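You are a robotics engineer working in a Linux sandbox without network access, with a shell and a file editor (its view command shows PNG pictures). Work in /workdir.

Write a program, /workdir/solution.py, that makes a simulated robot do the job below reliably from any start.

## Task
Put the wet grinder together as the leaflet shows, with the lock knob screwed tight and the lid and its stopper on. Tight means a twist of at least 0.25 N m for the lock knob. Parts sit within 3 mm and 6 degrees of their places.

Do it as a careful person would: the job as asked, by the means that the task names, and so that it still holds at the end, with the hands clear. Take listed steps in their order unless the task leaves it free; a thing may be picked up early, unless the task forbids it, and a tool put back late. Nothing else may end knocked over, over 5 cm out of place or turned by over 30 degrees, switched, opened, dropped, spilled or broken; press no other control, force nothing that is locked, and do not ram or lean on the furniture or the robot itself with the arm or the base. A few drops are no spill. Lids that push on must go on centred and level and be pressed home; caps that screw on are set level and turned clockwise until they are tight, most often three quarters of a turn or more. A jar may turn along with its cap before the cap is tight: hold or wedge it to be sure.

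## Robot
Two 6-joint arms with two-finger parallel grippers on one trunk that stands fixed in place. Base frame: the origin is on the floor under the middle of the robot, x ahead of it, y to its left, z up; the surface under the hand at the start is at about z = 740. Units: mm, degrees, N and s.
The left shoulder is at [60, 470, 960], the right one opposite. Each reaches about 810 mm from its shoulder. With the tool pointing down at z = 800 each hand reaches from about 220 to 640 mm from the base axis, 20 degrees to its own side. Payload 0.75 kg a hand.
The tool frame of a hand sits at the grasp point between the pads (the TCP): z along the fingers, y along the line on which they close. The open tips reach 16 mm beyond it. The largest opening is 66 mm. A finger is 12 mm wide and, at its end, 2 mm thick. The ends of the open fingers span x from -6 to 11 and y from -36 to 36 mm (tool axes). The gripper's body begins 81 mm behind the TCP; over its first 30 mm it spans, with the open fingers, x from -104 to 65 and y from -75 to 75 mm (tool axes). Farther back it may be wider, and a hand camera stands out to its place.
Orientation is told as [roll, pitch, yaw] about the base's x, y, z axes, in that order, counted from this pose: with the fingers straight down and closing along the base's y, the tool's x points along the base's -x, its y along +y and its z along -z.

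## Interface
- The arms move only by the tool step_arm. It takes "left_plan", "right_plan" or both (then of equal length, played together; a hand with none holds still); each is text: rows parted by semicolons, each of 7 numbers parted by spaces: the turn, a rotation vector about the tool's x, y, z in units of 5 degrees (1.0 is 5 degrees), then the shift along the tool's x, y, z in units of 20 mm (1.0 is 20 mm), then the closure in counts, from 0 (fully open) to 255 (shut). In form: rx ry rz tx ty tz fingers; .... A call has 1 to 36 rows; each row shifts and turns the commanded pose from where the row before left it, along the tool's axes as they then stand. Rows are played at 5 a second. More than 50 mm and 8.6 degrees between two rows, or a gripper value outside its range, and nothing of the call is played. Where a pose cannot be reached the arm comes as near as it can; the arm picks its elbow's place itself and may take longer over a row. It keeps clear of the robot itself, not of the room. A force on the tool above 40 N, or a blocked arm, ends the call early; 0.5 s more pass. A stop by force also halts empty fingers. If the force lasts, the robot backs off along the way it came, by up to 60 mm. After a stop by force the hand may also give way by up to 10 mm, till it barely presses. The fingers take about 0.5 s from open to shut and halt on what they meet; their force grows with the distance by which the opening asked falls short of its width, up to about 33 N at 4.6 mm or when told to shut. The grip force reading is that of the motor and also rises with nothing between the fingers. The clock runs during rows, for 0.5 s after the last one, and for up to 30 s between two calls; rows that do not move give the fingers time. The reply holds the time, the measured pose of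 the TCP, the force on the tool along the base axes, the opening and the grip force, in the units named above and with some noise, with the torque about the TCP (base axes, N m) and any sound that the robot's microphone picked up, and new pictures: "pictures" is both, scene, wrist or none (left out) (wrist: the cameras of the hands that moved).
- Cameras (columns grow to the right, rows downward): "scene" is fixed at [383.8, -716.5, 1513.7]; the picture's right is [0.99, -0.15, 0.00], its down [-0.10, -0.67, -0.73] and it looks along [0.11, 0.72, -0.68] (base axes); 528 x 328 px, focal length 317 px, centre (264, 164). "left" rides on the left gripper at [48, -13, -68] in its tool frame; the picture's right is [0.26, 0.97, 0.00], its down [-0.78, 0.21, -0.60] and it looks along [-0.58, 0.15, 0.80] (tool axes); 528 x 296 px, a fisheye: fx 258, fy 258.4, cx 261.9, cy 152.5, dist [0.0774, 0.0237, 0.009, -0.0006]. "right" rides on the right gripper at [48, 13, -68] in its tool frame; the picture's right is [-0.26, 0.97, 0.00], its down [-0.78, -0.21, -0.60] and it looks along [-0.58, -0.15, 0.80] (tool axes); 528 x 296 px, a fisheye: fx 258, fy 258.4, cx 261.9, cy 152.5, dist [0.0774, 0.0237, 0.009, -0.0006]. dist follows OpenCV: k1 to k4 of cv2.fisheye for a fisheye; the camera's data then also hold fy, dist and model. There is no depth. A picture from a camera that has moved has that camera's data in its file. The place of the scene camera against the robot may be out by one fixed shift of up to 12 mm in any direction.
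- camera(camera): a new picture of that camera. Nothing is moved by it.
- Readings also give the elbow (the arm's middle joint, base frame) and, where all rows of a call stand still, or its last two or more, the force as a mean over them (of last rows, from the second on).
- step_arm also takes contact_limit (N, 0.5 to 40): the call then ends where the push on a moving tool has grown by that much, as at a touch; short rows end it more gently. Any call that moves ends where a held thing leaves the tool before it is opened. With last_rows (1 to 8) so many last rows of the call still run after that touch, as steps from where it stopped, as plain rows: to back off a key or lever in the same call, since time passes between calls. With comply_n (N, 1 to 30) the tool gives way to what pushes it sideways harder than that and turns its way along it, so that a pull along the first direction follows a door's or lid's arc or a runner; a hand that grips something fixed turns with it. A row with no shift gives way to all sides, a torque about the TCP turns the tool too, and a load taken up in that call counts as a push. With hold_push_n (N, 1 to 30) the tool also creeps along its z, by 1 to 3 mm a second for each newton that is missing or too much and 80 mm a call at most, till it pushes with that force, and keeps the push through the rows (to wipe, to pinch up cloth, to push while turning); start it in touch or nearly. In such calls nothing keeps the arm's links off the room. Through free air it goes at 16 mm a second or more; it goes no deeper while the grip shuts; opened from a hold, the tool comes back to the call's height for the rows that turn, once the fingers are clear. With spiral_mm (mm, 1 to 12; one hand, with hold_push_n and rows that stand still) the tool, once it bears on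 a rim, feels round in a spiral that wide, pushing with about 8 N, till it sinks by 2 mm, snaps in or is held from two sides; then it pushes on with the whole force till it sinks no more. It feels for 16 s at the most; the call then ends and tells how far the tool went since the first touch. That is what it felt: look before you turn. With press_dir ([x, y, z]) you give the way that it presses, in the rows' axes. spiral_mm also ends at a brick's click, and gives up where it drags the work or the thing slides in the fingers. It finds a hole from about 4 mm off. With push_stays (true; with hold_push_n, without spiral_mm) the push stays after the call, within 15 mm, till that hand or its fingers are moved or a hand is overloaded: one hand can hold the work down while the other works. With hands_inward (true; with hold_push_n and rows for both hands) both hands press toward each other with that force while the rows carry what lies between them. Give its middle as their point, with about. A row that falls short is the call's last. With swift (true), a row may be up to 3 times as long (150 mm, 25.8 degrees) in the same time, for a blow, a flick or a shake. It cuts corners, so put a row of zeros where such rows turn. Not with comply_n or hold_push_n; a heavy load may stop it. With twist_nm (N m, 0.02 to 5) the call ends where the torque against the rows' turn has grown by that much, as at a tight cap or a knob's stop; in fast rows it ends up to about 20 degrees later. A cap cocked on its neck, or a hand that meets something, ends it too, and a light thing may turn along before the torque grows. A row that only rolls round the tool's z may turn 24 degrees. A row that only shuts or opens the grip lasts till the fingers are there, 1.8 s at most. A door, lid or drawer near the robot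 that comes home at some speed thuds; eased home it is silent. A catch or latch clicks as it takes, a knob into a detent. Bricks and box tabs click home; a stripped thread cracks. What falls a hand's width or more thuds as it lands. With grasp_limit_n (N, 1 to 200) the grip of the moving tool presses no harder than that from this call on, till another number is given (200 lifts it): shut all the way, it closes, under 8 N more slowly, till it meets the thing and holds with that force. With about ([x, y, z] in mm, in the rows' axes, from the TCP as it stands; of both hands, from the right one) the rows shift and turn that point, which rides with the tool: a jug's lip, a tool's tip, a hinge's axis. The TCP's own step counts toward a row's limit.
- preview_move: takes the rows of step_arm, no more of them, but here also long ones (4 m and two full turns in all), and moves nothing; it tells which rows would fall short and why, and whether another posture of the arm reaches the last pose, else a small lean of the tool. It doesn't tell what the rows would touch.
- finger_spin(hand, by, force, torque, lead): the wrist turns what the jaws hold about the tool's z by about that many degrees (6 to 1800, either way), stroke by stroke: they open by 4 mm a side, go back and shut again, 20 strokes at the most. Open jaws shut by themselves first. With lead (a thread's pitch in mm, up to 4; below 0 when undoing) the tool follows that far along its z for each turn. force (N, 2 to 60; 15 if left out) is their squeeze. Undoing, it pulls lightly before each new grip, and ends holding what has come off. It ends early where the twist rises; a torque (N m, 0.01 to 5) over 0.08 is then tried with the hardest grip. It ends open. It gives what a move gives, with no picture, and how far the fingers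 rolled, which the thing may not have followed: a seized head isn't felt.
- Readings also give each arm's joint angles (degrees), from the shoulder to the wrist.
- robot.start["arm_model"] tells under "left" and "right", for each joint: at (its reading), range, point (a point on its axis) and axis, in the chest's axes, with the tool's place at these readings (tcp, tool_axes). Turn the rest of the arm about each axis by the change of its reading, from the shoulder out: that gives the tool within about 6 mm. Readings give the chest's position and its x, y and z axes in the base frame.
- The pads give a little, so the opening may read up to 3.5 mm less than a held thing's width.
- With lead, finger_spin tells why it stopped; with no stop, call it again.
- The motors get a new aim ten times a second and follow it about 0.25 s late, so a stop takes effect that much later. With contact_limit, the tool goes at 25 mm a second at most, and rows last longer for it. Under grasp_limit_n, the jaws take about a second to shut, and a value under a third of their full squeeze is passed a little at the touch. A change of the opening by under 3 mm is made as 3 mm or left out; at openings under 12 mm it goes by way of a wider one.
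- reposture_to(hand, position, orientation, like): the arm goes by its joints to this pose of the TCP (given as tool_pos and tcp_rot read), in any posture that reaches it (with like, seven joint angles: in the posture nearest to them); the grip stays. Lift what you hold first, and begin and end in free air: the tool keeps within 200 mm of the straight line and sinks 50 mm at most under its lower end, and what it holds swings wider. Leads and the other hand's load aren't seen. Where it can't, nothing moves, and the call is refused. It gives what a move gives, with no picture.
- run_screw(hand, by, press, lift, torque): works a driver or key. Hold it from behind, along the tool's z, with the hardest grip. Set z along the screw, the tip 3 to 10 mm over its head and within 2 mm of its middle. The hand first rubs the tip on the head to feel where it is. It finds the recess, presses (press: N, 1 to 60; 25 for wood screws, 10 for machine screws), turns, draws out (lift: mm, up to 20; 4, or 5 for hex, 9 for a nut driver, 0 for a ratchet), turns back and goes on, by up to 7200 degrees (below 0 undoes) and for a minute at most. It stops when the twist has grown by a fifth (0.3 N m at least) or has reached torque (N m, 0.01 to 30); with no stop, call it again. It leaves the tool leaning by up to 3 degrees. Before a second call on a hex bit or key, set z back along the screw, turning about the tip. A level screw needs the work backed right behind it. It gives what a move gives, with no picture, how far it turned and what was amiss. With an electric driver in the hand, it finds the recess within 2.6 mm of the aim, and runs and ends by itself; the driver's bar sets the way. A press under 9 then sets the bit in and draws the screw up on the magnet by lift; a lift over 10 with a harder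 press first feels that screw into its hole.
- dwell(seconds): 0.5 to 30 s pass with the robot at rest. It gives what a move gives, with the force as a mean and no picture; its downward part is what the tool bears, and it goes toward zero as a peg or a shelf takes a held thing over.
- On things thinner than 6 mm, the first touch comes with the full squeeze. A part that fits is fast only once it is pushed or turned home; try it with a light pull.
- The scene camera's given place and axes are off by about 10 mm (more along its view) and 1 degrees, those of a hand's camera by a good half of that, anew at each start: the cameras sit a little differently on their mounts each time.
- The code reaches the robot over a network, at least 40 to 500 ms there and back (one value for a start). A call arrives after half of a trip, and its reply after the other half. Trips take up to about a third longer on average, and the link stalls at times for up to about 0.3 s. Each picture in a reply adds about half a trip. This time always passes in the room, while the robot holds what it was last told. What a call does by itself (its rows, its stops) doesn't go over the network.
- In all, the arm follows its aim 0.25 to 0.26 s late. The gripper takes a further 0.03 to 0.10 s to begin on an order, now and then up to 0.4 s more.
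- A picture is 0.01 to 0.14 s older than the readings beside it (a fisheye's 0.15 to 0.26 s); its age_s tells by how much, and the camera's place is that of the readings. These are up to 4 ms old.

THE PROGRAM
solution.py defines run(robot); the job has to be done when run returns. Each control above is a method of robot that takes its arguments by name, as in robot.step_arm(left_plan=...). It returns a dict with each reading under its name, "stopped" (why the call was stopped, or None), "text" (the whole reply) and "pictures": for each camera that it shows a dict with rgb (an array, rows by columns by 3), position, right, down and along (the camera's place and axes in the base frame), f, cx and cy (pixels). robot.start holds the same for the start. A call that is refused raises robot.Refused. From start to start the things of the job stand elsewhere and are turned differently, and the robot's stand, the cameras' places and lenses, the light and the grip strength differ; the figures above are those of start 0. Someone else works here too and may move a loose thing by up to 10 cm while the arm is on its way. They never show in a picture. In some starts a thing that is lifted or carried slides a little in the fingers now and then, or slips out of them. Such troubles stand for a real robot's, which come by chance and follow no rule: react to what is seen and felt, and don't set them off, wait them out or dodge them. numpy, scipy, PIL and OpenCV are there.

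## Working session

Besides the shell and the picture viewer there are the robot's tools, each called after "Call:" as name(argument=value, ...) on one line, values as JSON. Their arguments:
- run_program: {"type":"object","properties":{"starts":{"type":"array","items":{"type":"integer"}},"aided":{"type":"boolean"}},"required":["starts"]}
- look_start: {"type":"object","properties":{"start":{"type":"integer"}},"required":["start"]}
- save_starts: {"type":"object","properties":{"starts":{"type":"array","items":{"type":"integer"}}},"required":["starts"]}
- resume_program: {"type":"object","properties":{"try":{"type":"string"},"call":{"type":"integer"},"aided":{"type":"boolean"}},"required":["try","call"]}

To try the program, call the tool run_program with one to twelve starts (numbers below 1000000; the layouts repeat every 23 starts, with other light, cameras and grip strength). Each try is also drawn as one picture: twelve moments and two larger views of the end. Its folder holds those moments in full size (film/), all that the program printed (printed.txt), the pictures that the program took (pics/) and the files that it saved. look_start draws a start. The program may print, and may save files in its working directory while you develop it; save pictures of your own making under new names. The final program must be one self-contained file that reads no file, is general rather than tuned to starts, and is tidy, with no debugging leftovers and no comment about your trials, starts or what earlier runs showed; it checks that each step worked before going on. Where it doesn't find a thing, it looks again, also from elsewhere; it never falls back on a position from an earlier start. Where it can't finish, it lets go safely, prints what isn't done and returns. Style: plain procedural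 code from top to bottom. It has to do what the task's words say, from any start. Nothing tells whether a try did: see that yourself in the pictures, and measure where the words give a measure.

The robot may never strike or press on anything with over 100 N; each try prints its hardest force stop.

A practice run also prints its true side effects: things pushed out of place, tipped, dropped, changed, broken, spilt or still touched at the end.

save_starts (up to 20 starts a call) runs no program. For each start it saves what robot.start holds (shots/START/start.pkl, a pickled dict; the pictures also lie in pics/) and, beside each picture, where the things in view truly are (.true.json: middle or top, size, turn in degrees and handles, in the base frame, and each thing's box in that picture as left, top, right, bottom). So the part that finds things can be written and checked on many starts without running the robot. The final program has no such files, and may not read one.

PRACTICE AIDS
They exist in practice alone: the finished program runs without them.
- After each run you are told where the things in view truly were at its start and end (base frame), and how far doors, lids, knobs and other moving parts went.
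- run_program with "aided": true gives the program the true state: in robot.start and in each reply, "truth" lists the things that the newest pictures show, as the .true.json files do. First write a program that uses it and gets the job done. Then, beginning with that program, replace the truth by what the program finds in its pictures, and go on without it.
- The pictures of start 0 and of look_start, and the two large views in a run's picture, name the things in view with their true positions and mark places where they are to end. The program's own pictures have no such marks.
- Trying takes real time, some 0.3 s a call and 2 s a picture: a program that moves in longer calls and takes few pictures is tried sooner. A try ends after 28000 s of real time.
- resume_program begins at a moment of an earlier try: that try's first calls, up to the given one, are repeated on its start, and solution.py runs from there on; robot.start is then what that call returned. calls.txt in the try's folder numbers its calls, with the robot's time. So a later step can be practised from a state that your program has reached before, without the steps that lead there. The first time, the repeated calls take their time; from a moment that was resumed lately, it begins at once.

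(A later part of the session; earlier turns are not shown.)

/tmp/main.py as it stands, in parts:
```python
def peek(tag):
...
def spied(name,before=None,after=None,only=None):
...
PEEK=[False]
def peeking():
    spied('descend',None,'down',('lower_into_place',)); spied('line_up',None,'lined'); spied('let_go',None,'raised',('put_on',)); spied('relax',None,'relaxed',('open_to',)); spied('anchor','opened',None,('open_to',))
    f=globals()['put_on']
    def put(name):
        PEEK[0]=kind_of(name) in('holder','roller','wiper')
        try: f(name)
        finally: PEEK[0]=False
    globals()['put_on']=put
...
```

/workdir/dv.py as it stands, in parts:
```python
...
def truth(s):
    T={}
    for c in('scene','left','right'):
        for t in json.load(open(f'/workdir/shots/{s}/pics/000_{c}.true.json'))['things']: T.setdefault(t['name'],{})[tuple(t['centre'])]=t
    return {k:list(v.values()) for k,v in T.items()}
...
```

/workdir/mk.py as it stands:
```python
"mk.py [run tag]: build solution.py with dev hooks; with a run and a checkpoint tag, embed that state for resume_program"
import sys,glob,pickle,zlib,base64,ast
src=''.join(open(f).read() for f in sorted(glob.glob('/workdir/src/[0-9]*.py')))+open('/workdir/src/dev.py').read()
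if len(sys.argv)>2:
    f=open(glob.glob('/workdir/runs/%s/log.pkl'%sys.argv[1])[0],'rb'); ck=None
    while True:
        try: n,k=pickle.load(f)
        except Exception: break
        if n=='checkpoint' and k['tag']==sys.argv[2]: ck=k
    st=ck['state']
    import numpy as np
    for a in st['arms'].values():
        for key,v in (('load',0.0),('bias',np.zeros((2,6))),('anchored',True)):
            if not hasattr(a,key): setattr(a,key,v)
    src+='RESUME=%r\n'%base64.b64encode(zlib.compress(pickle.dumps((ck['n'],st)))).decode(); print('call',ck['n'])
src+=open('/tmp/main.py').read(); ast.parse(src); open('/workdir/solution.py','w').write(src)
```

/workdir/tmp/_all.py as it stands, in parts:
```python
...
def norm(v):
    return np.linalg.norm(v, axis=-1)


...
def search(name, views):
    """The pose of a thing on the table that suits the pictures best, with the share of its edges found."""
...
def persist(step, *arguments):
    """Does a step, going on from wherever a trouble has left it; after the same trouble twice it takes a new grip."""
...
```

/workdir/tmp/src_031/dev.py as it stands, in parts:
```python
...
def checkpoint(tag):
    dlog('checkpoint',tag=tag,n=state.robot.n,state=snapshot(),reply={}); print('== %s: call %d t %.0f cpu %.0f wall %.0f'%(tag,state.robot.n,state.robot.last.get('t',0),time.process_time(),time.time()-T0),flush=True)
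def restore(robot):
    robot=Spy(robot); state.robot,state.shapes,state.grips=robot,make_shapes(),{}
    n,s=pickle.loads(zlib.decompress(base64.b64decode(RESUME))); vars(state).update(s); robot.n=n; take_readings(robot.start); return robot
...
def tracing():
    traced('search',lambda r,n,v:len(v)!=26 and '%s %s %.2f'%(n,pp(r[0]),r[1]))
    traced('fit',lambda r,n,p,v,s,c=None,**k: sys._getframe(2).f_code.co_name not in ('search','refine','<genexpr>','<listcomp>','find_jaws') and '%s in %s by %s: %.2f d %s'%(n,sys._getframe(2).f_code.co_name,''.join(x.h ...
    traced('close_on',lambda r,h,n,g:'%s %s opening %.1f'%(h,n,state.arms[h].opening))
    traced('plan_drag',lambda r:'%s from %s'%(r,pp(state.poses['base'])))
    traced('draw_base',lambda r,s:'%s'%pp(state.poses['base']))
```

Call:
resume_program(try="031_start35", call=316, aided=true)

```text
start 35: the program ran to its end; ended at 842 s after 299 calls; force stops 0; side effects: none; picture: runs/032_start35/film.png
truly, at the start (base frame, mm): grinder base middle [486.0, 53.0, 875.0], turned -86.0 degrees; grinder drum middle [381.0, 407.0, 795.0], turned 103.0 degrees; roller holder middle [643.0, -137.0, 776.0], turned -117.0 degrees; stone roller middle [419.0, -137.0, 782.0], turned -90.0 degrees; batter wiper middle [390.0, -368.0, 785.0], turned -90.0 degrees; stone roller middle [419.0, -242.0, 782.0], turned -90.0 degrees; batter wiper middle [450.0, -368.0, 785.0], turned -90.0 degrees; pressure plate middle [628.0, -243.0, 755.0], turned -36.0 degrees; buffer ring middle [552.0, -310.0, 754.0], turned -147.0 degrees; grinder lid middle [678.0, 459.0, 791.0], turned -81.0 degrees; lid stopper middle [533.0, -166.0, 763.0], turned -57.0 degrees; lock knob middle [577.0, -407.0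, 760.0], turned 23.0 degrees; draining board middle [507.0, 378.0, 744.0], turned -88.0 degrees; draining board middle [490.0, -260.0, 751.0], turned -90.0 degrees
truly, at the end (base frame, mm): grinder base middle [419.0, 107.0, 875.0], turned -84.0 degrees; grinder drum middle [421.0, 108.0, 926.0], turned 28.0 degrees; roller holder middle [421.0, 107.0, 938.0], turned -81.0 degrees; stone roller middle [412.0, 158.0, 927.0], turned 99.0 degrees; batter wiper middle [363.0, 100.0, 931.0], turned -173.0 degrees; stone roller middle [428.0, 56.0, 927.0], turned -81.0 degrees; batter wiper middle [479.0, 114.0, 931.0], turned 7.0 degrees; pressure plate middle [628.0, -243.0, 755.0], turned -36.0 degrees; buffer ring middle [552.0, -310.0, 754.0], turned -147.0 degrees; grinder lid middle [678.0, 459.0, 791.0], turned -81.0 degrees; lid stopper middle [533.0, -166.0, 763.0], turned -57.0 degrees; lock knob middle [577.0, -407.0, 760.0], turned 23.0 degrees; draining board middle [507.0, 378.0, 744.0], turned -88.0 degrees; draining board middle [490.0, -260.0, 751.0], turned -90.0 degrees
nd_over by l: 0.45 d [ 1.3  0.2  1.3 -0.5 -2.   0.8]
   [555] close_on left wiper 2 opening 3.8
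   [561] fit wiper 2 in fitted by l: 0.30 d [ 0.2  0.2 -0.5  0.   0.2  0.1]
== wiper 2 held: call 563 t 783 cpu 26 wall 1381
   [578] fit wiper 2 in fitted by l: 0.70 d [ 0.1 -0.  -0.1  0.1  0.   0. ]
   [578] fit wiper 2 in fitted by rrl: 0.50 d [ 1.1 -0.  -0.1 -0.   0.3 -0. ]
   [578] fit wiper 2 in fitted by rrl: 0.52 d [ 1.4 -0.1 -0.2  0.1 -0.2 -0. ]
   [578] fit wiper 2 in misplacement by r: 0.53 d [-0.6 -0.1  0.2 -0.  -0.  -0. ]
   [578] fit holder in misplacement by r: 0.37 d [-0.6 -0.7  0.6  0.   0.  -0. ]
   [578] fit wiper 2 in misplacement by r: 0.48 d [ 0.5 -0.6 -0.2 -0.  -0.  -0. ]
   [578] fit holder in misplacement by r: 0.42 d [-0.1 -0.5  0.6 -0.  -0.   0. ]
   [578] fit wiper 2 in misplacement by l: 0.70 d [0.  0.1 0.3 0.  0.  0. ]
   [578] fit holder in misplacement by l: 0.00 d [0. 0. 0. 0. 0. 0.]
   error [-0.03 -0.57 -0.12] views 46 apart
   PEEK [579] lined     (base -0.5) H y+3 t0 z938 | R0 r51.7 s+3.6 y+3 t124 z927 | W1 r58.3 s-0.1 y+1 t0 z931 | R2 r51.5 s+1.6 y+3 t79 z927 | W3 r59.4 s+0.8 y+1 t1 z993 |
== wiper 2 lined up: call 579 t 0 cpu 32 wall 1442
   PEEK [582] down      (base -0.5) H y+3 t0 z938 | R0 r51.7 s+3.6 y+3 t124 z927 | W1 r58.3 s-0.1 y+1 t0 z931 | R2 r51.5 s+1.6 y+3 t79 z927 | W3 r58.4 s+0.9 y+1 t1 z988 |
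   PEEK [588] down      (base -0.5) H y+3 t0 z938 | R0 r51.7 s+3.6 y+3 t124 z927 | W1 r58.3 s-0.1 y+1 t0 z931 | R2 r51.5 s+1.6 y+3 t79 z927 | W3 r57.4 s+1.0 y+1 t2 z976 |
   [588] at 52 aside [0. 0.] miss [ 0.1  0.  -0.5 -0.7 -0.8  0.1] short 0.0 push 0.2
   PEEK [607] down      (base -0.5) H y+3 t0 z938 | R0 r51.7 s+3.6 y+3 t124 z927 | W1 r58.4 s+0.9 y+1 t0 z931 | R2 r51.5 s+1.6 y+3 t79 z927 | W3 r58.4 s+0.9 y+1 t0 z931 |
   [607] on: height -1.1 push 8.2 [-0.98  0.61  1.09  0.26  0.35 -0.1 ]
   PEEK [609] relaxed   (base -0.5) H y+3 t0 z938 | R0 r51.7 s+3.6 y+3 t124 z927 | W1 r58.4 s+0.9 y+1 t0 z931 | R2 r51.5 s+1.6 y+3 t79 z927 | W3 r58.4 s+0.9 y+1 t0 z931 |
   PEEK [611] opened    (base -0.5) H y+3 t0 z938 | R0 r51.7 s+3.6 y+3 t124 z927 | W1 r58.4 s+0.9 y+1 t0 z931 | R2 r51.5 s+1.6 y+3 t79 z927 | W3 r58.4 s+0.9 y+1 t0 z931 |
   PEEK [614] raised    (base -0.5) H y+3 t0 z938 | R0 r51.7 s+3.6 y+3 t124 z927 | W1 r58.4 s+0.9 y+1 t0 z931 | R2 r51.5 s+1.6 y+3 t79 z927 | W3 r58.4 s+0.9 y+1 t0 z931 |
   [615] fit wiper 2 in check_seat by l: 0.59 d [ 1.1 -2.6 -0.4 -3.9 -0.2  0.2]
== wiper 2 on: call 615 t 842 cpu 33 wall 1510
```

```bash
cd /workdir; grep "PEEK\|check_seat\|on: h\| at [0-9]" runs/032_start35/printed.txt | cut -c4-170 | head -52; cat tmp/plan_out.txt
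```

```text
PEEK [330] lined     (base -0.5) H y+1 t0 z938 | R2 r50.4 s+0.7 y+2 t85 z983 |
PEEK [331] down      (base -0.5) H y+1 t0 z938 | R2 r50.4 s+0.7 y+2 t85 z983 |
PEEK [337] down      (base -0.5) H y+1 t0 z938 | R2 r51.3 s+0.6 y+2 t84 z970 |
[337] at 50 aside [0. 0.] miss [ 0.  -0.4 -1.1 -1.3 -1.1 -0.6] short 0.0 push 1.2
PEEK [344] down      (base -0.5) H y+1 t0 z938 | R2 r51.3 s+0.6 y+1 t85 z947 |
[344] on: height 21.0 push -2.1 [  0.2    0.08 -21.1   -0.63  -0.79  -0.18]
PEEK [346] relaxed   (base -0.5) H y+1 t0 z938 | R2 r51.2 s-0.4 y+1 t85 z946 |
PEEK [348] opened    (base -0.5) H y+4 t1 z938 | R2 r52.7 s+3.5 y+4 t79 z927 |
PEEK [351] raised    (base -0.5) H y+4 t0 z938 | R2 r52.7 s+3.5 y+4 t79 z927 |
[352] fit roller 1 in check_seat by l: 0.12 d [ 0.3 -0.6  1.3  0.8  0.1  0.3]
PEEK [413] lined     (base -0.5) H y+4 t0 z938 | R0 r50.2 s-0.3 y+1 t111 z984 | R2 r51.7 s+3.6 y+4 t79 z927 |
PEEK [415] down      (base -0.5) H y+4 t0 z938 | R0 r50.1 s-1.2 y+1 t112 z982 | R2 r51.7 s+3.6 y+4 t79 z927 |
PEEK [422] down      (base -0.5) H y+2 t0 z938 | R0 r51.1 s-1.4 y+1 t112 z972 | R2 r51.7 s+3.6 y+4 t79 z927 |
[422] at 50 aside [0. 0.] miss [ 0.1  0.  -0.7 -0.2 -1.   0.1] short 0.0 push 0.7
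PEEK [431] down      (base -0.5) H y+0 t0 z938 | R0 r50.2 s-0.3 y+1 t113 z949 | R2 r51.6 s+2.6 y+4 t79 z927 |
[431] on: height 21.0 push 1.3 [ -0.67  -0.37 -21.59   0.14  -0.49   0.02]
PEEK [433] relaxed   (base -0.5) H y+1 t0 z938 | R0 r51.3 s+0.6 y+1 t113 z948 | R2 r51.6 s+2.6 y+4 t79 z927 |
PEEK [435] opened    (base -0.5) H y-4 t0 z938 | R0 r52.0 s-2.5 y+0 t110 z928 | R2 r51.3 s+0.6 y+3 t80 z927 |
PEEK [438] raised    (base -0.5) H y-3 t0 z938 | R0 r52.1 s-1.5 y+0 t111 z928 | R2 r51.2 s-0.4 y+3 t79 z927 |
[439] fit roller 2 in check_seat by l: 0.13 d [ 2.2  1.4  0.5  0.1  0.  -0.4]
PEEK [489] lined     (base -0.5) H y-3 t0 z938 | R0 r52.1 s-1.5 y+0 t111 z928 | W1 r58.4 s+0.9 y+1 t1 z993 | R2 r51.2 s-0.4 y+3 t79 z927 |
PEEK [491] down      (base -0.5) H y-3 t0 z938 | R0 r52.1 s-1.5 y+0 t111 z928 | W1 r58.4 s+0.9 y+1 t1 z985 | R2 r51.2 s-0.4 y+3 t79 z927 |
PEEK [501] down      (base -0.5) H y-1 t0 z938 | R0 r52.2 s-0.5 y+0 t112 z928 | W1 r57.4 s+1.0 y+1 t2 z977 | R2 r51.2 s-0.4 y+3 t79 z927 |
[501] at 52 aside [0. 0.] miss [ 0.2 -0.3  1.  -0.6 -1.3  0.1] short 0.0 push -0.4
PEEK [519] down      (base -0.5) H y+3 t1 z938 | R0 r51.7 s+3.6 y+3 t124 z927 | W1 r58.4 s+0.9 y+1 t1 z931 | R2 r51.3 s+0.6 y+3 t79 z927 |
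[519] on: height 0.2 push 5.1 [ 0.34  0.35 -0.15 -0.01  0.18 -0.12]
PEEK [521] relaxed   (base -0.5) H y+3 t0 z938 | R0 r51.7 s+3.6 y+3 t124 z927 | W1 r58.4 s+0.9 y+1 t1 z931 | R2 r51.5 s+1.6 y+3 t79 z927 |
PEEK [523] opened    (base -0.5) H y+3 t0 z938 | R0 r51.7 s+3.6 y+3 t124 z927 | W1 r58.3 s-0.1 y+1 t0 z931 | R2 r51.5 s+1.6 y+3 t79 z927 |
PEEK [526] raised    (base -0.5) H y+3 t0 z938 | R0 r51.7 s+3.6 y+3 t124 z927 | W1 r58.3 s-0.1 y+1 t0 z931 | R2 r51.5 s+1.6 y+3 t79 z927 |
[527] fit wiper 1 in check_seat by l: 0.54 d [-1.1  2.8 -2.8  3.3  0.1 -0.4]
PEEK [579] lined     (base -0.5) H y+3 t0 z938 | R0 r51.7 s+3.6 y+3 t124 z927 | W1 r58.3 s-0.1 y+1 t0 z931 | R2 r51.5 s+1.6 y+3 t79 z927 | W3 r59.4 s+0.8 y+1 t1 z993 |
PEEK [582] down      (base -0.5) H y+3 t0 z938 | R0 r51.7 s+3.6 y+3 t124 z927 | W1 r58.3 s-0.1 y+1 t0 z931 | R2 r51.5 s+1.6 y+3 t79 z927 | W3 r58.4 s+0.9 y+1 t1 z988 |
PEEK [588] down      (base -0.5) H y+3 t0 z938 | R0 r51.7 s+3.6 y+3 t124 z927 | W1 r58.3 s-0.1 y+1 t0 z931 | R2 r51.5 s+1.6 y+3 t79 z927 | W3 r57.4 s+1.0 y+1 t2 z976 |
[588] at 52 aside [0. 0.] miss [ 0.1  0.  -0.5 -0.7 -0.8  0.1] short 0.0 push 0.2
PEEK [607] down      (base -0.5) H y+3 t0 z938 | R0 r51.7 s+3.6 y+3 t124 z927 | W1 r58.4 s+0.9 y+1 t0 z931 | R2 r51.5 s+1.6 y+3 t79 z927 | W3 r58.4 s+0.9 y+1 t0 z931 |
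[607] on: height -1.1 push 8.2 [-0.98  0.61  1.09  0.26  0.35 -0.1 ]
PEEK [609] relaxed   (base -0.5) H y+3 t0 z938 | R0 r51.7 s+3.6 y+3 t124 z927 | W1 r58.4 s+0.9 y+1 t0 z931 | R2 r51.5 s+1.6 y+3 t79 z927 | W3 r58.4 s+0.9 y+1 t0 z931 |
PEEK [611] opened    (base -0.5) H y+3 t0 z938 | R0 r51.7 s+3.6 y+3 t124 z927 | W1 r58.4 s+0.9 y+1 t0 z931 | R2 r51.5 s+1.6 y+3 t79 z927 | W3 r58.4 s+0.9 y+1 t0 z931 |
PEEK [614] raised    (base -0.5) H y+3 t0 z938 | R0 r51.7 s+3.6 y+3 t124 z927 | W1 r58.4 s+0.9 y+1 t0 z931 | R2 r51.5 s+1.6 y+3 t79 z927 | W3 r58.4 s+0.9 y+1 t0 z931 |
[615] fit wiper 2 in check_seat by l: 0.59 d [ 1.1 -2.6 -0.4 -3.9 -0.2  0.2]
S 0 d 580->496   dru 3  hol /5@283,-32  rol 3  rol 3  wip 7  wip 7  pla /1@303,-50  rin /8@284,-56  kno /2@283,-32  lid 1  sto /1@331,-68 11s
S 1 d 593->499   dru 3  hol /h5  rol 3  rol 4  wip 7  wip 7  pla /4@287,-26  rin /13@268,-44  kno /2@283,-38  lid 1  sto /1@315,-68 11s
S 2 d 552->499   dru 3  hol /h5  rol 2  rol 4  wip 7  wip 8  pla /5@268,-80  rin /2@305,-80  kno /5@280,-80  lid 1  sto /3@280,-80 11s
S 3 d 563->498   dru 3  hol /h7  rol 3  rol 3  wip 7  wip 7  pla /4@311,-32  rin /1@316,-38  kno /1@291,-20  lid 1  sto /1@339,-50 9s
S 4 d 588->499   dru 3  hol /h7  rol 3  rol 3  wip 7  wip 7  pla /2@311,-32  rin /7@292,-38  kno /2@283,-26  lid 1  sto /1@339,-62 10s
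S 5 d 583->493   dru 3  hol /4@359,-2  rol 3  rol 3  wip 7  wip 7  pla /2@331,-20  rin /3@312,10  kno /1@287,-8  lid 2  sto /1@335,-26 9s
S 6 d 555->495   dru 3  hol /h6  rol 3  rol 2  wip 7  wip 7  pla /1@292,-74  rin /1@289,-56  kno /4@296,-56  lid 1  sto /2@312,-62 11s
S 7 d 574->499   dru 3  hol /h5  rol 3  rol 3  wip 7  wip 7  pla /2@315,-68  rin /3@280,-62  kno /4@287,-44  lid 1  sto /1@295,-92 10s
S 8 d 588->498   dru 3  hol /h15  rol 4  rol 3  wip 7  wip 7  pla /1@335,-32  rin /1@340,-26  kno /6@299,16  lid 1  sto /1@363,-44 9s
S 9 d 562->491   dru 3  hol /h7  rol 3  rol 3  wip 6  wip 7  pla /2@291,-44  rin /1@296,-50  kno /3@295,-56  lid 1  sto /1@295,-62 11s
S 10 d 563->491   dru 3  hol /3@343,-32  rol 3  rol 4  wip 7  wip 8  pla /5@291,-38  rin /7@288,-38  kno /5@287,-20  lid 2  sto /1@335,-62 9s
S 11 d 591->496   dru 3  hol /2@311,-56  rol 2  rol 4  wip 7  wip 7  pla /4@283,-56  rin /6@288,-74  kno /5@287,-44  lid 1  sto /1@311,-80 10s
S 12 d 590->495   dru 3  hol /h7  rol 3  rol 3  wip 7  wip 7  pla /4@287,-92  rin /2@284,-98  kno /6@283,-80  lid 2  sto /2@283,-86 11s
S 13 d 610->499   dru 3  hol /3@291,-44  rol 3  rol 3  wip 7  wip 7  pla /9@287,-68  rin /2@292,-74  kno /7@291,-80  lid 2  sto /2@291,-86 11s
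S 14 d 540->492   dru 3  hol /2@339,-26  rol 3  rol 4  wip 7  wip 7  pla /3@319,-32  rin /7@292,-32  kno /5@299,4  lid 1  sto /1@315,-38 10s
S 15 d 569->491   dru 3  hol /3@387,-8  rol 3  rol 3  wip 7  wip 7  pla /12@287,-44  rin /7@316,-8  kno /12@267,16  lid 1  sto /1@315,-20 10s
S 16 d 641->500   dru 3  hol /4@291,-116  rol 2  rol 4  wip 7  wip 8  pla /6@287,-122  rin /8@284,-122  kno /9@307,-140  lid 1  sto /3@307,-140 15s
S 17 d 577->491   dru 3  hol /3@359,-2  rol 4  rol 2  wip 7  wip 7  pla /2@331,-20  rin /6@336,-14  kno /1@287,4  lid 1  sto /1@335,-26 12s
S 18 d 669->491   dru 3  hol /2@279,-50  rol 3  rol 3  wip 7  wip 7  pla /7@299,-98  rin /2@288,-92  kno /5@279,-80  lid 1  sto /2@287,-104 15s
S 19 d 567->495   dru 3  hol /h7  rol 2  rol 4  wip 7  wip 7  pla /1@307,-38  rin /5@288,-14  kno /2@295,-50  lid 1  sto /1@343,-62 14s
S 20 d 605->492   dru 3  hol /h7  rol 3  rol 3  wip 7  wip 7  pla /1@307,-44  rin /5@280,-20  kno /3@279,-32  lid 1  sto /1@287,-56 13s
S 21 d 541->512   dru 3  hol /h6  rol 4  rol 3  wip 7  wip 8  pla /8@321,-139  rin /6@273,-140  kno /11@280,-140  lid 1  sto /5@312,-182 15s
Traceback (most recent call last):
  File "/tmp/t_plan.py", line 6, in <module>
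    else: sviews(s)
          ~~~~~~^^^
  File "<string>", line 36, in sviews
  File "<string>", line 11, in load
IndexError: list index out of range
```

View /workdir/start0/pics/000_scene.png

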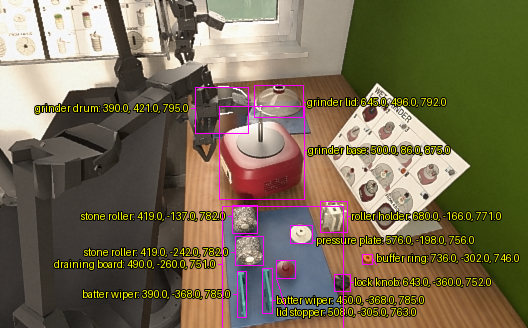

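View /workdir/runs/032_start35/film.png

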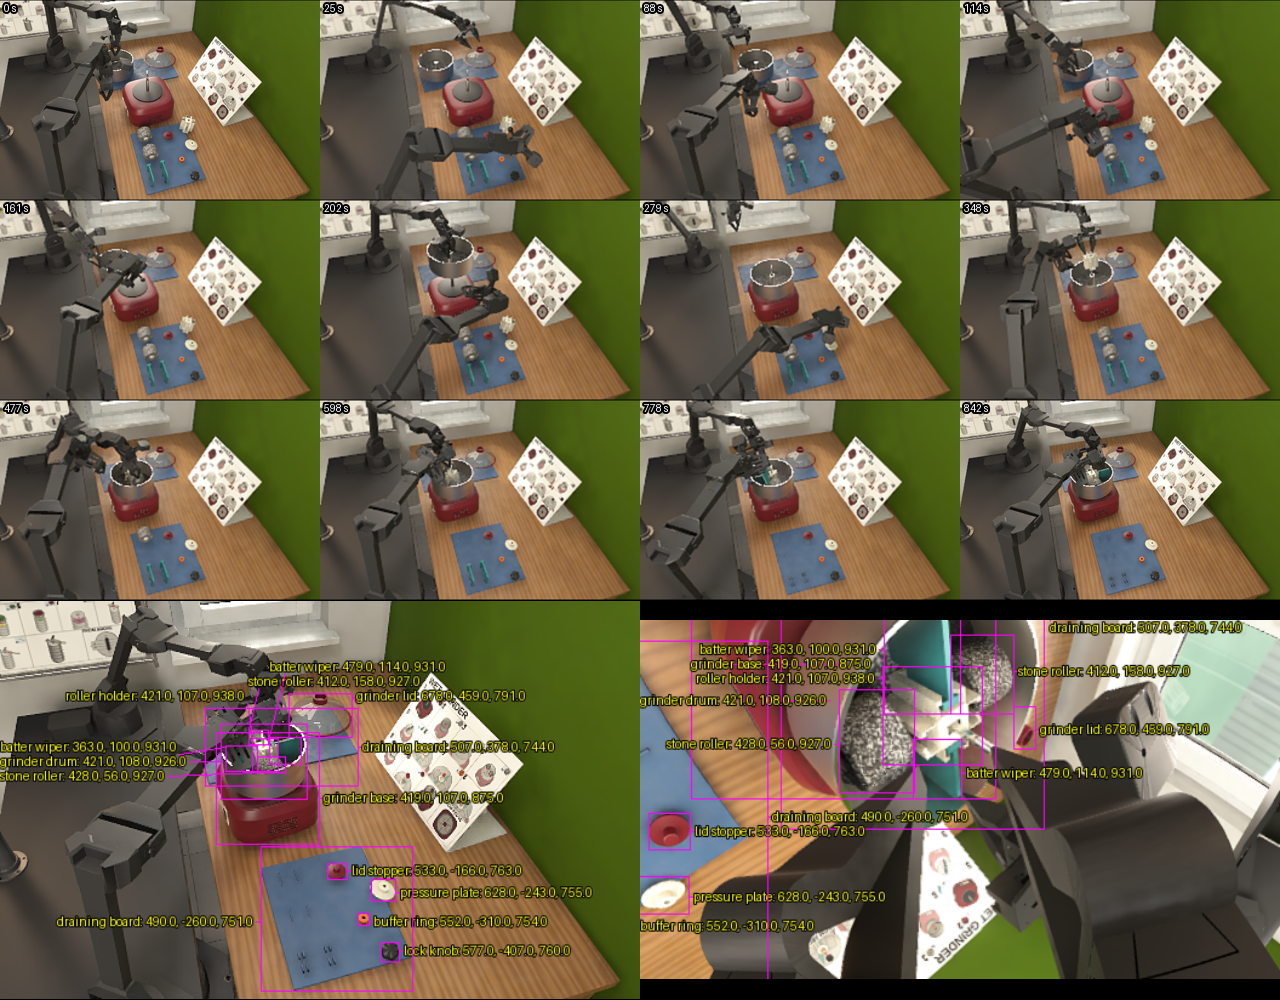

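```bash
cd /workdir; cat /tmp/peek.py > /tmp/main.py; cat >> /tmp/main.py <<'E'
def run(robot):
    restore(robot); tracing(); peeking()
    for n in ('plate','ring'): persist(mount,n); checkpoint(n+' on'); peek(n)
    PEEK[0]=True; spied('roll_wrist',None,'rolled',('screw_down',)); spied('tighten',None,'tight')
    persist(mount,'knob'); checkpoint('knob on'); peek('knob')
E
python3 mk.py 032_start35 'wiper 2 on'; (export OMP_NUM_THREADS=1; nohup python3 /tmp/t_find.py 0 1 2 3 4 5 6 7 8 9 10 11 12 13 14 15 16 17 18 19 20 21 23 > tmp/find_out.txt 2>&1 &)
```

```text
call 615
```

Call:
resume_program(try="032_start35", call=615, aided=true)

```text
start 35: the program ran to its end; ended at 1439 s after 419 calls; force stops 0; side effects: none; picture: runs/033_start35/film.png
truly, at the start (base frame, mm): grinder base middle [486.0, 53.0, 875.0], turned -86.0 degrees; grinder drum middle [381.0, 407.0, 795.0], turned 103.0 degrees; roller holder middle [643.0, -137.0, 776.0], turned -117.0 degrees; stone roller middle [419.0, -137.0, 782.0], turned -90.0 degrees; batter wiper middle [390.0, -368.0, 785.0], turned -90.0 degrees; stone roller middle [419.0, -242.0, 782.0], turned -90.0 degrees; batter wiper middle [450.0, -368.0, 785.0], turned -90.0 degrees; pressure plate middle [628.0, -243.0, 755.0], turned -36.0 degrees; buffer ring middle [552.0, -310.0, 754.0], turned -147.0 degrees; grinder lid middle [678.0, 459.0, 791.0], turned -81.0 degrees; lid stopper middle [533.0, -166.0, 763.0], turned -57.0 degrees; lock knob middle [577.0, -407.0, 760.0], turned 23.0 degrees; draining board middle [507.0, 378.0, 744.0], turned -88.0 degrees; draining board middle [490.0, -260.0, 751.0], turned -90.0 degrees
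truly, at the end (base frame, mm): grinder base middle [419.0, 107.0, 875.0], turned -84.0 degrees; grinder drum middle [421.0, 108.0, 925.0], turned 28.0 degrees; roller holder middle [421.0, 107.0, 938.0], turned -82.0 degrees; stone roller middle [412.0, 158.0, 927.0], turned 99.0 degrees; batter wiper middle [363.0, 100.0, 931.0], turned -173.0 degrees; stone roller middle [428.0, 56.0, 927.0], turned -81.0 degrees; batter wiper middle [479.0, 114.0, 931.0], turned 7.0 degrees; pressure plate middle [421.0, 108.0, 977.0], turned 121.0 degrees; buffer ring middle [421.0, 108.0, 991.0], turned -132.0 degrees; grinder lid middle [678.0, 459.0, 791.0], turned -81.0 degrees; lid stopper middle [533.0, -166.0, 763.0], turned -57.0 degrees; lock knob middle [421.0, 108.0, 1009.0], turned -121.0 degrees; draining board middle [490.0, -260.0, 751.0], turned -90.0 degrees; draining board middle [507.0, 378.0, 744.0], turned -88.0 degrees
 -0.7  0.1] short 3.7 push 7.4
   [894] at 15 aside [1.5 0. ] miss [-0.4 -0.  -0.3  0.2 -0.4 -0.1] short 3.4 push 4.1
   [904] at 15 aside [0.46 1.43] miss [ 0.1  0.1  0.8  0.5 -0.2 -0. ] short 3.4 push 6.8
   [919] at 15 aside [-1.21  0.88] miss [ 0.2 -0.   0.8  0.1 -0.7  0. ] short 3.3 push 8.7
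   [929] at 15 aside [-1.21 -0.88] miss [ 0.1  0.2  1.   0.9 -0.8 -0. ] short 3.5 push 1.8
   [941] at 15 aside [ 0.46 -1.43] miss [ 0.3  0.2 -1.1  1.2 -0.2  0. ] short 3.1 push 2.8
   [949] at 15 aside [2.8 0. ] miss [-0.1  0.3  0.2  0.8  0.5  0. ] short 0.0 push -6.8
   [951] on: height 8.0 push 7.5 [-1.56  0.53 -7.98  0.68  0.25  0.01]
   [954] knob 8.9 high, turned 166, push 2.9 torque 0.17
   [959] fit knob in regrip_knob by l: 0.35 d [ 1.  -0.7  0.1  0.   0.   3.2]
   [963] close_on left knob opening 37.1
   [964] knob 8.4 high, turned 279, push -2.8 torque 0.16
   [969] fit knob in regrip_knob by l: 0.34 d [-0.   0.   0.1  0.  -0.   0.5]
   [971] close_on left knob opening 37.4
   [973] knob 7.5 high, turned 279, push 3.2 torque 0.12
   [978] fit knob in regrip_knob by l: 0.37 d [-0.   0.  -0.   0.  -0.   0.2]
   [982] close_on left knob opening 36.5
   [984] knob 6.5 high, turned 279, push 6.1 torque 0.12
   [989] fit knob in regrip_knob by l: 0.36 d [-0.1 -0.  -0.2 -0.   0.  -0.5]
   [991] close_on left knob opening 36.8
   [993] knob 5.3 high, turned 279, push -0.7 torque 0.14
   [998] fit knob in regrip_knob by l: 0.37 d [ 0.1 -0.1  0.   0.  -0.   3.7]
   [1000] close_on left knob opening 37.4
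   [1001] knob 4.4 high, turned 279, push -3.1 torque 0.15
   [1006] fit knob in regrip_knob by l: 0.40 d [ 0.1  0.  -0.2  0.  -0.   1.3]
   [1008] close_on left knob opening 37.1
   [1009] knob 3.2 high, turned 279, push -6.1 torque 0.17
   [1014] fit knob in regrip_knob by l: 0.38 d [ 0.1  0.2  0.3  0.   0.  -0.6]
   [1018] close_on left knob opening 36.5
   [1019] knob 2.6 high, turned 279, push 0.3 torque 0.16
   [1024] fit knob in regrip_knob by l: 0.37 d [-0.2 -0.3  0.   0.  -0.   0.6]
   [1026] close_on left knob opening 37.1
   [1027] stopped: stopped in row 9 (left hand): the torque grew by the amount asked; the commanded pose is now the measured one
      q6 63.1 lag 1.3 torque 0.54
   [1029] knob 1.6 high, turned 77, push -6.7 torque 0.54
== knob on: call 1033 t 1439 cpu 29 wall 2203
   PEEK [1034] knob      (base -0.5) H y+2 t0 z938 | R0 r51.7 s+3.6 y+3 t124 z927 | W1 r58.4 s+0.9 y+1 t0 z931 | R2 r51.5 s+1.6 y+3 t79 z927 | W3 r58.4 s+0.9 y+1 t0 z931 |
```

```bash
cd /workdir; grep "PEEK\|check_seat\|on: h\| at [0-9]\|error\|Trouble\|knob in\|post in" runs/033_start35/printed.txt | cut -c4-150 | head -52; cat tmp/find_out.txt; grep -n "at 15\|knob.*error\|lined up" runs/031_start35/printed.txt | tail -8
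```

```text
[683] fit post in misplacement by r: 0.61 d [-0.4  0.3  0.9 -0.  -0.   0. ]
[683] fit post in misplacement by r: 0.53 d [ 0.2  0.8  0.9 -0.   0.   0. ]
[683] fit post in misplacement by l: 0.00 d [0. 0. 0. 0. 0. 0.]
error [ 0.54 -0.89 -0.14] views 73 apart
[690] at 40 aside [0. 0.] miss [-0.2 -0.4 -0.3 -0.5 -0.7 -0.2] short 0.0 push -4.5
[700] on: height 3.0 push -1.4 [-0.38 -0.34 -4.07 -0.16 -0.27  0.06]
[705] fit plate in check_seat by l: 0.55 d [-0.5  1.1  1.3 -0.2  0.2  0.1]
PEEK [706] plate     (base -0.5) H y+3 t0 z938 | R0 r51.7 s+3.6 y+3 t124 z927 | W1 r58.4 s+0.9 y+1 t0 z931 | R2 r51.5 s+1.6 y+3 t79 z927 | W3 r58.4
uble: the ring is not where it was.
[726] fit knob in find_again by rrr: 0.63 d [ 0.5 -0.1  0.1 -0.   0.2 -0.5]
[786] fit post in misplacement by r: 0.56 d [-0.1 -0.2 -0.5  0.  -0.  -0. ]
[786] fit post in misplacement by r: 0.50 d [-0.3  0.6 -0.7 -0.  -0.  -0. ]
[786] fit post in misplacement by l: 0.41 d [ 0.2  1.2  0.  -0.   0.   0. ]
error [-0.29 -0.8   2.19] views 83 apart
[792] at 24 aside [0. 0.] miss [-0.2  0.3 -0.5 -1.1 -0.6 -0.2] short 0.0 push -0.7
[796] on: height 3.0 push -1.0 [-0.13  0.32 -3.78 -0.79 -0.21 -0.13]
[801] fit ring in check_seat by l: 0.60 d [-0.5  0.6 -0.7 -0.  -0.2  0. ]
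PEEK [802] ring      (base -0.5) H y+2 t0 z938 | R0 r51.7 s+3.6 y+3 t124 z927 | W1 r58.4 s+0.9 y+1 t0 z931 | R2 r51.5 s+1.6 y+3 t79 z927 | W3 r58.4
[808] fit knob in confirm by r: 0.41 d [-0.1  0.2  0.3  0.7 -0.6  1.3]
[810] fit knob in confirm by r: 0.43 d [-0.1  0.1  0.  -0.3 -1.2 -0.4]
[818] fit knob in fitted by r: 0.47 d [ 1.1 -0.  -0.4  0.3  0.9  0. ]
[821] fit knob in fitted by r: 0.54 d [ 0.1  0.  -0.2  0.1  0.2  0.1]
PEEK [830] relaxed   (base -0.5) H y+2 t0 z938 | R0 r51.7 s+3.6 y+3 t124 z927 | W1 r58.4 s+0.9 y+1 t0 z931 | R2 r51.5 s+1.6 y+3 t79 z927 | W3 r58.4
PEEK [832] opened    (base -0.5) H y+2 t0 z938 | R0 r51.7 s+3.6 y+3 t124 z927 | W1 r58.4 s+0.9 y+1 t0 z931 | R2 r51.5 s+1.6 y+3 t79 z927 | W3 r58.4
[840] fit knob in confirm by l: 0.48 d [ 0.2  1.2  0.2  0.   0.  -0.3]
[842] fit knob in confirm by l: 0.50 d [ 0.2 -0.1 -0.1 -0.   0.   0.2]
[850] fit knob in fitted by l: 0.42 d [-0.   0.3 -1.5  0.2 -0.1  0. ]
[864] fit knob in fitted by l: 0.43 d [ 0.2 -0.1 -0.4  0.3  1.3 -0.2]
[864] fit knob in fitted by rrl: 0.41 d [-0.1 -0.   0.2 -0.  -0.6 -0.1]
[864] fit knob in fitted by rrl: 0.43 d [ 0.  -0.1 -0.1  0.2  0.2 -0.1]
[864] fit knob in misplacement by r: 0.51 d [ 0.6  0.  -1.1  0.  -0.  -0. ]
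[864] fit post in misplacement by r: 0.28 d [-5.1 -0.8 -0.3  0.  -0.   0. ]
[864] fit knob in misplacement by r: 0.54 d [ 0.7 -2.4 -0.2 -0.  -0.  -0. ]
[864] fit post in misplacement by r: 0.42 d [ 0.1 -0.1  0.2  0.   0.   0. ]
[864] fit knob in misplacement by l: 0.42 d [-0.1  0.   0.1 -0.   0.   0. ]
[864] fit post in misplacement by l: 0.00 d [0. 0. 0. 0. 0. 0.]
error [ 5.87 -1.38 -0.92] views 87 apart
[873] at 15 aside [0. 0.] miss [-0.2 -0.2 -1.3 -0.6 -1.5 -0. ] short 3.4 push 5.7
[886] at 15 aside [0. 0.] miss [-0.6  0.9 -1.5  0.4 -0.7  0.1] short 3.7 push 7.4
[894] at 15 aside [1.5 0. ] miss [-0.4 -0.  -0.3  0.2 -0.4 -0.1] short 3.4 push 4.1
[904] at 15 aside [0.46 1.43] miss [ 0.1  0.1  0.8  0.5 -0.2 -0. ] short 3.4 push 6.8
[919] at 15 aside [-1.21  0.88] miss [ 0.2 -0.   0.8  0.1 -0.7  0. ] short 3.3 push 8.7
[929] at 15 aside [-1.21 -0.88] miss [ 0.1  0.2  1.   0.9 -0.8 -0. ] short 3.5 push 1.8
[941] at 15 aside [ 0.46 -1.43] miss [ 0.3  0.2 -1.1  1.2 -0.2  0. ] short 3.1 push 2.8
[949] at 15 aside [2.8 0. ] miss [-0.1  0.3  0.2  0.8  0.5  0. ] short 0.0 push -6.8
[951] on: height 8.0 push 7.5 [-1.56  0.53 -7.98  0.68  0.25  0.01]
[959] fit knob in regrip_knob by l: 0.35 d [ 1.  -0.7  0.1  0.   0.   3.2]
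[969] fit knob in regrip_knob by l: 0.34 d [-0.   0.   0.1  0.  -0.   0.5]
[978] fit knob in regrip_knob by l: 0.37 d [-0.   0.  -0.   0.  -0.   0.2]
[989] fit knob in regrip_knob by l: 0.36 d [-0.1 -0.  -0.2 -0.   0.  -0.5]
[998] fit knob in regrip_knob by l: 0.37 d [ 0.1 -0.1  0.   0.  -0.   3.7]
[1006] fit knob in regrip_knob by l: 0.40 d [ 0.1  0.  -0.2  0.  -0.   1.3]
0 36s 232.0 bas 0.53 
1 39s 240.0 bas 0.55 
2 39s 184.0 bas 0.54 
3 43s 240.0 bas 0.57 |rin 0.39 
4 36s 240.0 bas 0.54 
5 35s 236.0 bas 0.52 
6 86s 180.0 bas 0.48 |rol 0.33 
7 40s 244.0 bas 0.40 
8 50s 240.0 bas 0.55 |rin 0.39 
9 40s 236.0 bas 0.51 
10 38s 244.0 bas 0.48 
11 39s 236.0 bas 0.44 
12 45s 232.0 bas 0.49 
13 49s 240.0 bas 0.31 56/-1/0!
14 42s 240.0 bas 0.54 
15 39s 240.0 bas 0.55 |kno 0.55 6/13/1!
16 50s 240.0 bas 0.25 70/-1/0!
17 50s 236.0 bas 0.34 
18 48s 228.0 bas 0.35 92/-0/0!
19 37s 236.0 bas 0.51 
20 36s 236.0 bas 0.42 
21 35s 152.0 bas 0.52 
23 33s 236.0 bas 0.51 
122:== wiper 1 lined up: call 473 t 691 cpu 88 wall 1299
145:== wiper 2 lined up: call 564 t 813 cpu 96 wall 1533
168:== plate lined up: call 667 t 948 cpu 104 wall 1776
198:== ring lined up: call 779 t 1108 cpu 118 wall 2036
221:== knob lined up: call 859 t 1229 cpu 130 wall 2244
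222:   [870] at 15 aside [0. 0.] miss [-0.3 -0.3 -0.2 -0.5 -0.6  0.1] short 0.0 push 0.0
265:== lid lined up: call 995 t 1453 cpu 136 wall 2995
288:== stopper lined up: call 1091 t 1576 cpu 144 wall 3252
```

```bash
cd /workdir; python3 - <<'E'
exec(open('/workdir/dv.py').read())
for s in sorted(int(x) for x in os.listdir('shots')):
    T=truth(s); print(s,[(t['centre'],t['yaw'],t['tilt']) for t in T.get('stone roller',[])],[(t['centre'][:2],t['yaw']) for t in T.get('draining board',[]) if t['centre'][1]<0])
E
grep -h "fit \(post\|holder\|drum\|lid\) in misplacement" runs/03[01]_*/printed.txt | python3 -c "
import sys,re,numpy as np
R=[]
for l in sys.stdin:
    m=re.search(r'fit (\w+) in misplacement by (\w): ([\d.]+) d \[(.*)\]',l); d=np.array(m[4].split(),float); R.append((m[1],m[2],float(m[3]),np.linalg.norm(d[:3])))
for t in('post','holder','drum','lid'):
  for h in 'rl':
    for lo,hi in((.25,.33),(.33,.4),(.4,1)):
        d=[r[3] for r in R if r[0]==t and r[1]==h and lo<r[2]<=hi]
        if d: print(t,h,lo,len(d),np.percentile(d,[50,90,97,100]).round(1))
"
```

```text
0 [([419.0, -137.0, 782.0], -90.0, 6), ([419.0, -242.0, 782.0], -90.0, 6)] [([490.0, -260.0], -90.0)]
1 [([419.0, -137.0, 782.0], -90.0, 6), ([419.0, -242.0, 782.0], -90.0, 6)] [([490.0, -260.0], -90.0)]
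2 [([369.0, -137.0, 782.0], -90.0, 6), ([369.0, -242.0, 782.0], -90.0, 6)] [([440.0, -260.0], -90.0)]
3 [([419.0, -137.0, 782.0], -90.0, 6), ([419.0, -242.0, 782.0], -90.0, 6)] [([490.0, -260.0], -90.0)]
4 [([419.0, -137.0, 782.0], -90.0, 6), ([419.0, -242.0, 782.0], -90.0, 6)] [([490.0, -260.0], -90.0)]
5 [([419.0, -87.0, 782.0], -90.0, 6), ([419.0, -192.0, 782.0], -90.0, 6)] [([490.0, -210.0], -90.0)]
6 [([301.0, -102.0, 774.0], 103.0, 0), ([366.0, -257.0, 782.0], -78.0, 6)] [([440.0, -260.0], -78.0)]
7 [([419.0, -137.0, 782.0], -90.0, 6), ([419.0, -242.0, 782.0], -90.0, 6)] [([490.0, -260.0], -90.0)]
8 [([419.0, -137.0, 782.0], -90.0, 6), ([419.0, -242.0, 782.0], -90.0, 6)] [([490.0, -260.0], -90.0)]
9 [([419.0, -137.0, 782.0], -90.0, 6), ([419.0, -242.0, 782.0], -90.0, 6)] [([490.0, -260.0], -90.0)]
10 [([419.0, -137.0, 782.0], -90.0, 6), ([419.0, -242.0, 782.0], -90.0, 6)] []
11 [([418.0, -129.0, 782.0], -90.0, 6), ([417.0, -234.0, 782.0], -90.0, 6)] [([489.0, -252.0], -90.0)]
12 [([419.0, -137.0, 782.0], -90.0, 6), ([419.0, -242.0, 782.0], -90.0, 6)] [([490.0, -260.0], -90.0)]
13 [([414.0, -131.0, 782.0], -92.0, 6), ([411.0, -236.0, 782.0], -92.0, 6)] [([482.0, -257.0], -92.0)]
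14 [([417.0, -146.0, 782.0], -96.0, 6), ([405.0, -251.0, 782.0], -96.0, 6)] [([474.0, -277.0], -96.0)]
15 [([419.0, -87.0, 782.0], -90.0, 6), ([419.0, -192.0, 782.0], -90.0, 6)] []
16 [([419.0, -137.0, 782.0], -90.0, 6), ([419.0, -242.0, 782.0], -90.0, 6)] [([490.0, -260.0], -90.0)]
17 [([419.0, -87.0, 782.0], -90.0, 6), ([419.0, -192.0, 782.0], -90.0, 6)] [([490.0, -210.0], -90.0)]
18 [([419.0, -137.0, 782.0], -90.0, 6), ([419.0, -242.0, 782.0], -90.0, 6)] [([490.0, -260.0], -90.0)]
19 [([419.0, -137.0, 782.0], -90.0, 6), ([419.0, -242.0, 782.0], -90.0, 6)] [([490.0, -260.0], -90.0)]
20 [([419.0, -137.0, 782.0], -90.0, 6), ([419.0, -242.0, 782.0], -90.0, 6)] [([490.0, -260.0], -90.0)]
21 [([319.0, -137.0, 782.0], -90.0, 6), ([319.0, -242.0, 782.0], -90.0, 6)] [([390.0, -260.0], -90.0)]
22 [([419.0, -137.0, 782.0], -90.0, 6), ([419.0, -242.0, 782.0], -90.0, 6)] []
23 [([419.0, -137.0, 782.0], -90.0, 6), ([419.0, -242.0, 782.0], -90.0, 6)] [([490.0, -260.0], -90.0)]
24 [([419.0, -137.0, 782.0], -90.0, 6), ([419.0, -242.0, 782.0], -90.0, 6)] [([490.0, -260.0], -90.0)]
25 [([369.0, -137.0, 782.0], -90.0, 6), ([369.0, -242.0, 782.0], -90.0, 6)] [([440.0, -260.0], -90.0)]
26 [([419.0, -137.0, 782.0], -90.0, 6), ([419.0, -242.0, 782.0], -90.0, 6)] [([490.0, -260.0], -90.0)]
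27 [([419.0, -137.0, 782.0], -90.0, 6), ([419.0, -242.0, 782.0], -90.0, 6)] [([490.0, -260.0], -90.0)]
28 [([419.0, -87.0, 782.0], -90.0, 6), ([419.0, -192.0, 782.0], -90.0, 6)] [([490.0, -210.0], -90.0)]
29 [([301.0, -101.0, 774.0], 103.0, 0), ([366.0, -257.0, 782.0], -78.0, 6)] [([440.0, -260.0], -78.0)]
30 [([419.0, -137.0, 782.0], -90.0, 6), ([419.0, -242.0, 782.0], -90.0, 6)] [([490.0, -260.0], -90.0)]
31 [([419.0, -137.0, 782.0], -90.0, 6), ([419.0, -242.0, 782.0], -90.0, 6)] []
post r 0.33 7 [0.6 1.2 1.6 1.8]
post r 0.4 103 [1.  1.9 2.3 2.7]
post l 0.25 4 [0.5 2.1 2.6 2.8]
post l 0.33 6 [1.7 3.4 4.5 4.9]
post l 0.4 10 [1.  3.5 4.  4.3]
holder r 0.25 37 [1.4 2.  2.7 2.7]
holder r 0.33 35 [1.6 2.5 2.9 2.9]
holder r 0.4 12 [1.4 2.3 2.7 2.8]
holder l 0.25 8 [1.4 2.3 2.7 2.8]
holder l 0.33 15 [0.8 1.2 1.6 1.8]
holder l 0.4 13 [1.  1.4 1.5 1.5]
drum r 0.25 1 [2.1 2.1 2.1 2.1]
drum r 0.33 3 [0.9 1.6 1.7 1.8]
drum r 0.4 42 [1.5 5.1 5.9 6.4]
drum l 0.33 4 [2.3 2.3 2.3 2.3]
drum l 0.4 10 [0.5 1.8 1.8 1.8]
lid r 0.25 4 [1.3 2.2 2.4 2.5]
lid r 0.33 9 [1.5 2.3 2.3 2.3]
lid r 0.4 20 [1.5 2.  2.4 2.6]
lid l 0.33 1 [5.3 5.3 5.3 5.3]
lid l 0.4 17 [1.4 2.2 2.5 2.5]
```

```bash
cd /workdir; sed -n 1,62p src/45_finding.py
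```

```text
# ---------------------------------------------------------------- finding things

STEP = 4.0
GRID = np.stack(np.meshgrid(np.arange(120, 900, STEP), np.arange(-620, 760, STEP), indexing="ij"), -1)
SIGNS = {  # colour, height at which it is sought, turns to try, how far off a guess may be, share of a clear find
    "board": ("mat", 6, range(-30, 31, 5), 6, 0.1), "mat": ("mat", 6, range(-15, 16, 3), 8, 0.1),
    "leaflet": ("cream", 12, range(-20, 21, 4), 12, 0.35), "base": ("red", 126, range(0, 90, 15), 10, 0.37),
    "drum": ("stone", 23, [0], 10, 0.45), "lid": ("red", 87, [0], 5, 0.33),
    "roller": ("stone", 40, range(0, 360, 30), 6, 0.37), "wiper": ("teal", 55, range(0, 360, 10), 6, 0.42),
    "holder": ("cream", 45, range(0, 90, 22), 6, 0.37), "plate": ("cream", 10, [0], 4, 0.48),
    "stopper": ("red", 19, [0], 4, 0.45), "knob": ("black", 19, range(0, 60, 20), 4, 0.45),
    "ring": ("orange", 11, [0], 4, 0.45),
}
LYING = {  # how parts may lie that have fallen over
    "roller": [ry(-90), ry(54)], "holder": [ry(90), ry(90) @ rz(45)], "ring": [ry(90)], "stopper": [ry(134)],
    "knob": [ry(44) @ rz(30)], "wiper": [rx(side * tilt) for tilt in (88, 65, 42) for side in (1, -1)],
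}
LOOK_ALIKE = {  # turns that hardly change a part's looks
    "roller": [rz(180)], "wiper": [shift(78) @ rz(180)], "holder": [rz(90), shift(z=62) @ rx(180), shift(z=62) @ rx(180) @ rz(90)],
}


def toppled(pose):
    return angle(pose[:3, 2], UP) > 25


def support(points):
    """Height of the table or of the mat under each point."""
    height = np.full(len(points), TABLE)
    for name in ("board", "mat"):
        if name in state.poses:
            local = apply(inv(state.poses[name]), points)[:, :2]
            height[(np.abs(local) < shape_of(name).points[:, :2].max(0)).all(1)] = MAT
    return height


def set_down(name, pose):
    """The pose shifted up or down till the part rests on the table or a mat."""
    skin = apply(pose, shape_of(name).skin)
    return shift(z=(support(skin) - skin[:, 2]).max()) @ pose


def votes(colour, height, views):
    """For each spot of the grid at this height: the share of the pictures that show the colour rather than the table."""
    points = np.dstack([GRID, np.full(GRID.shape[:2], TABLE + height)]).astype(np.float32)
    yes, seen = np.zeros(GRID.shape[:2], np.float32), np.zeros(GRID.shape[:2], np.float32)
    for view in views:
        smooth, pixels = cv2.GaussianBlur(view.rgb, (0, 0), 0.8), project(view, points)
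        suits = likeness(colour, view.hand, smooth)
        if colour == "stone":
            grain = np.abs(np.log((view.rgb[..., 1] + 20.0) / (cv2.GaussianBlur(view.rgb[..., 1], (0, 0), 2) + 20.0)))
            suits = suits * between(cv2.medianBlur(grain.astype(np.float32), 5), 0.035, 9, 0.03)
        against = sum(likeness(other, view.hand, smooth) for other in ("wood", "mat") if other != colour)
        weight = sample(view.clear, pixels) * np.minimum(1, 300 / norm(points - view.pose[:3, 3])) ** 2
        yes += weight * sample((suits - 0.5 * against).astype(np.float32), pixels)
        seen += weight
    return yes / (seen + 0.3)


def guesses(name, views, lying, count):
    """Likely poses: where the colour's votes match the part's cross-section."""
    colour, height, turns = SIGNS[kind_of(name)][:3]
```

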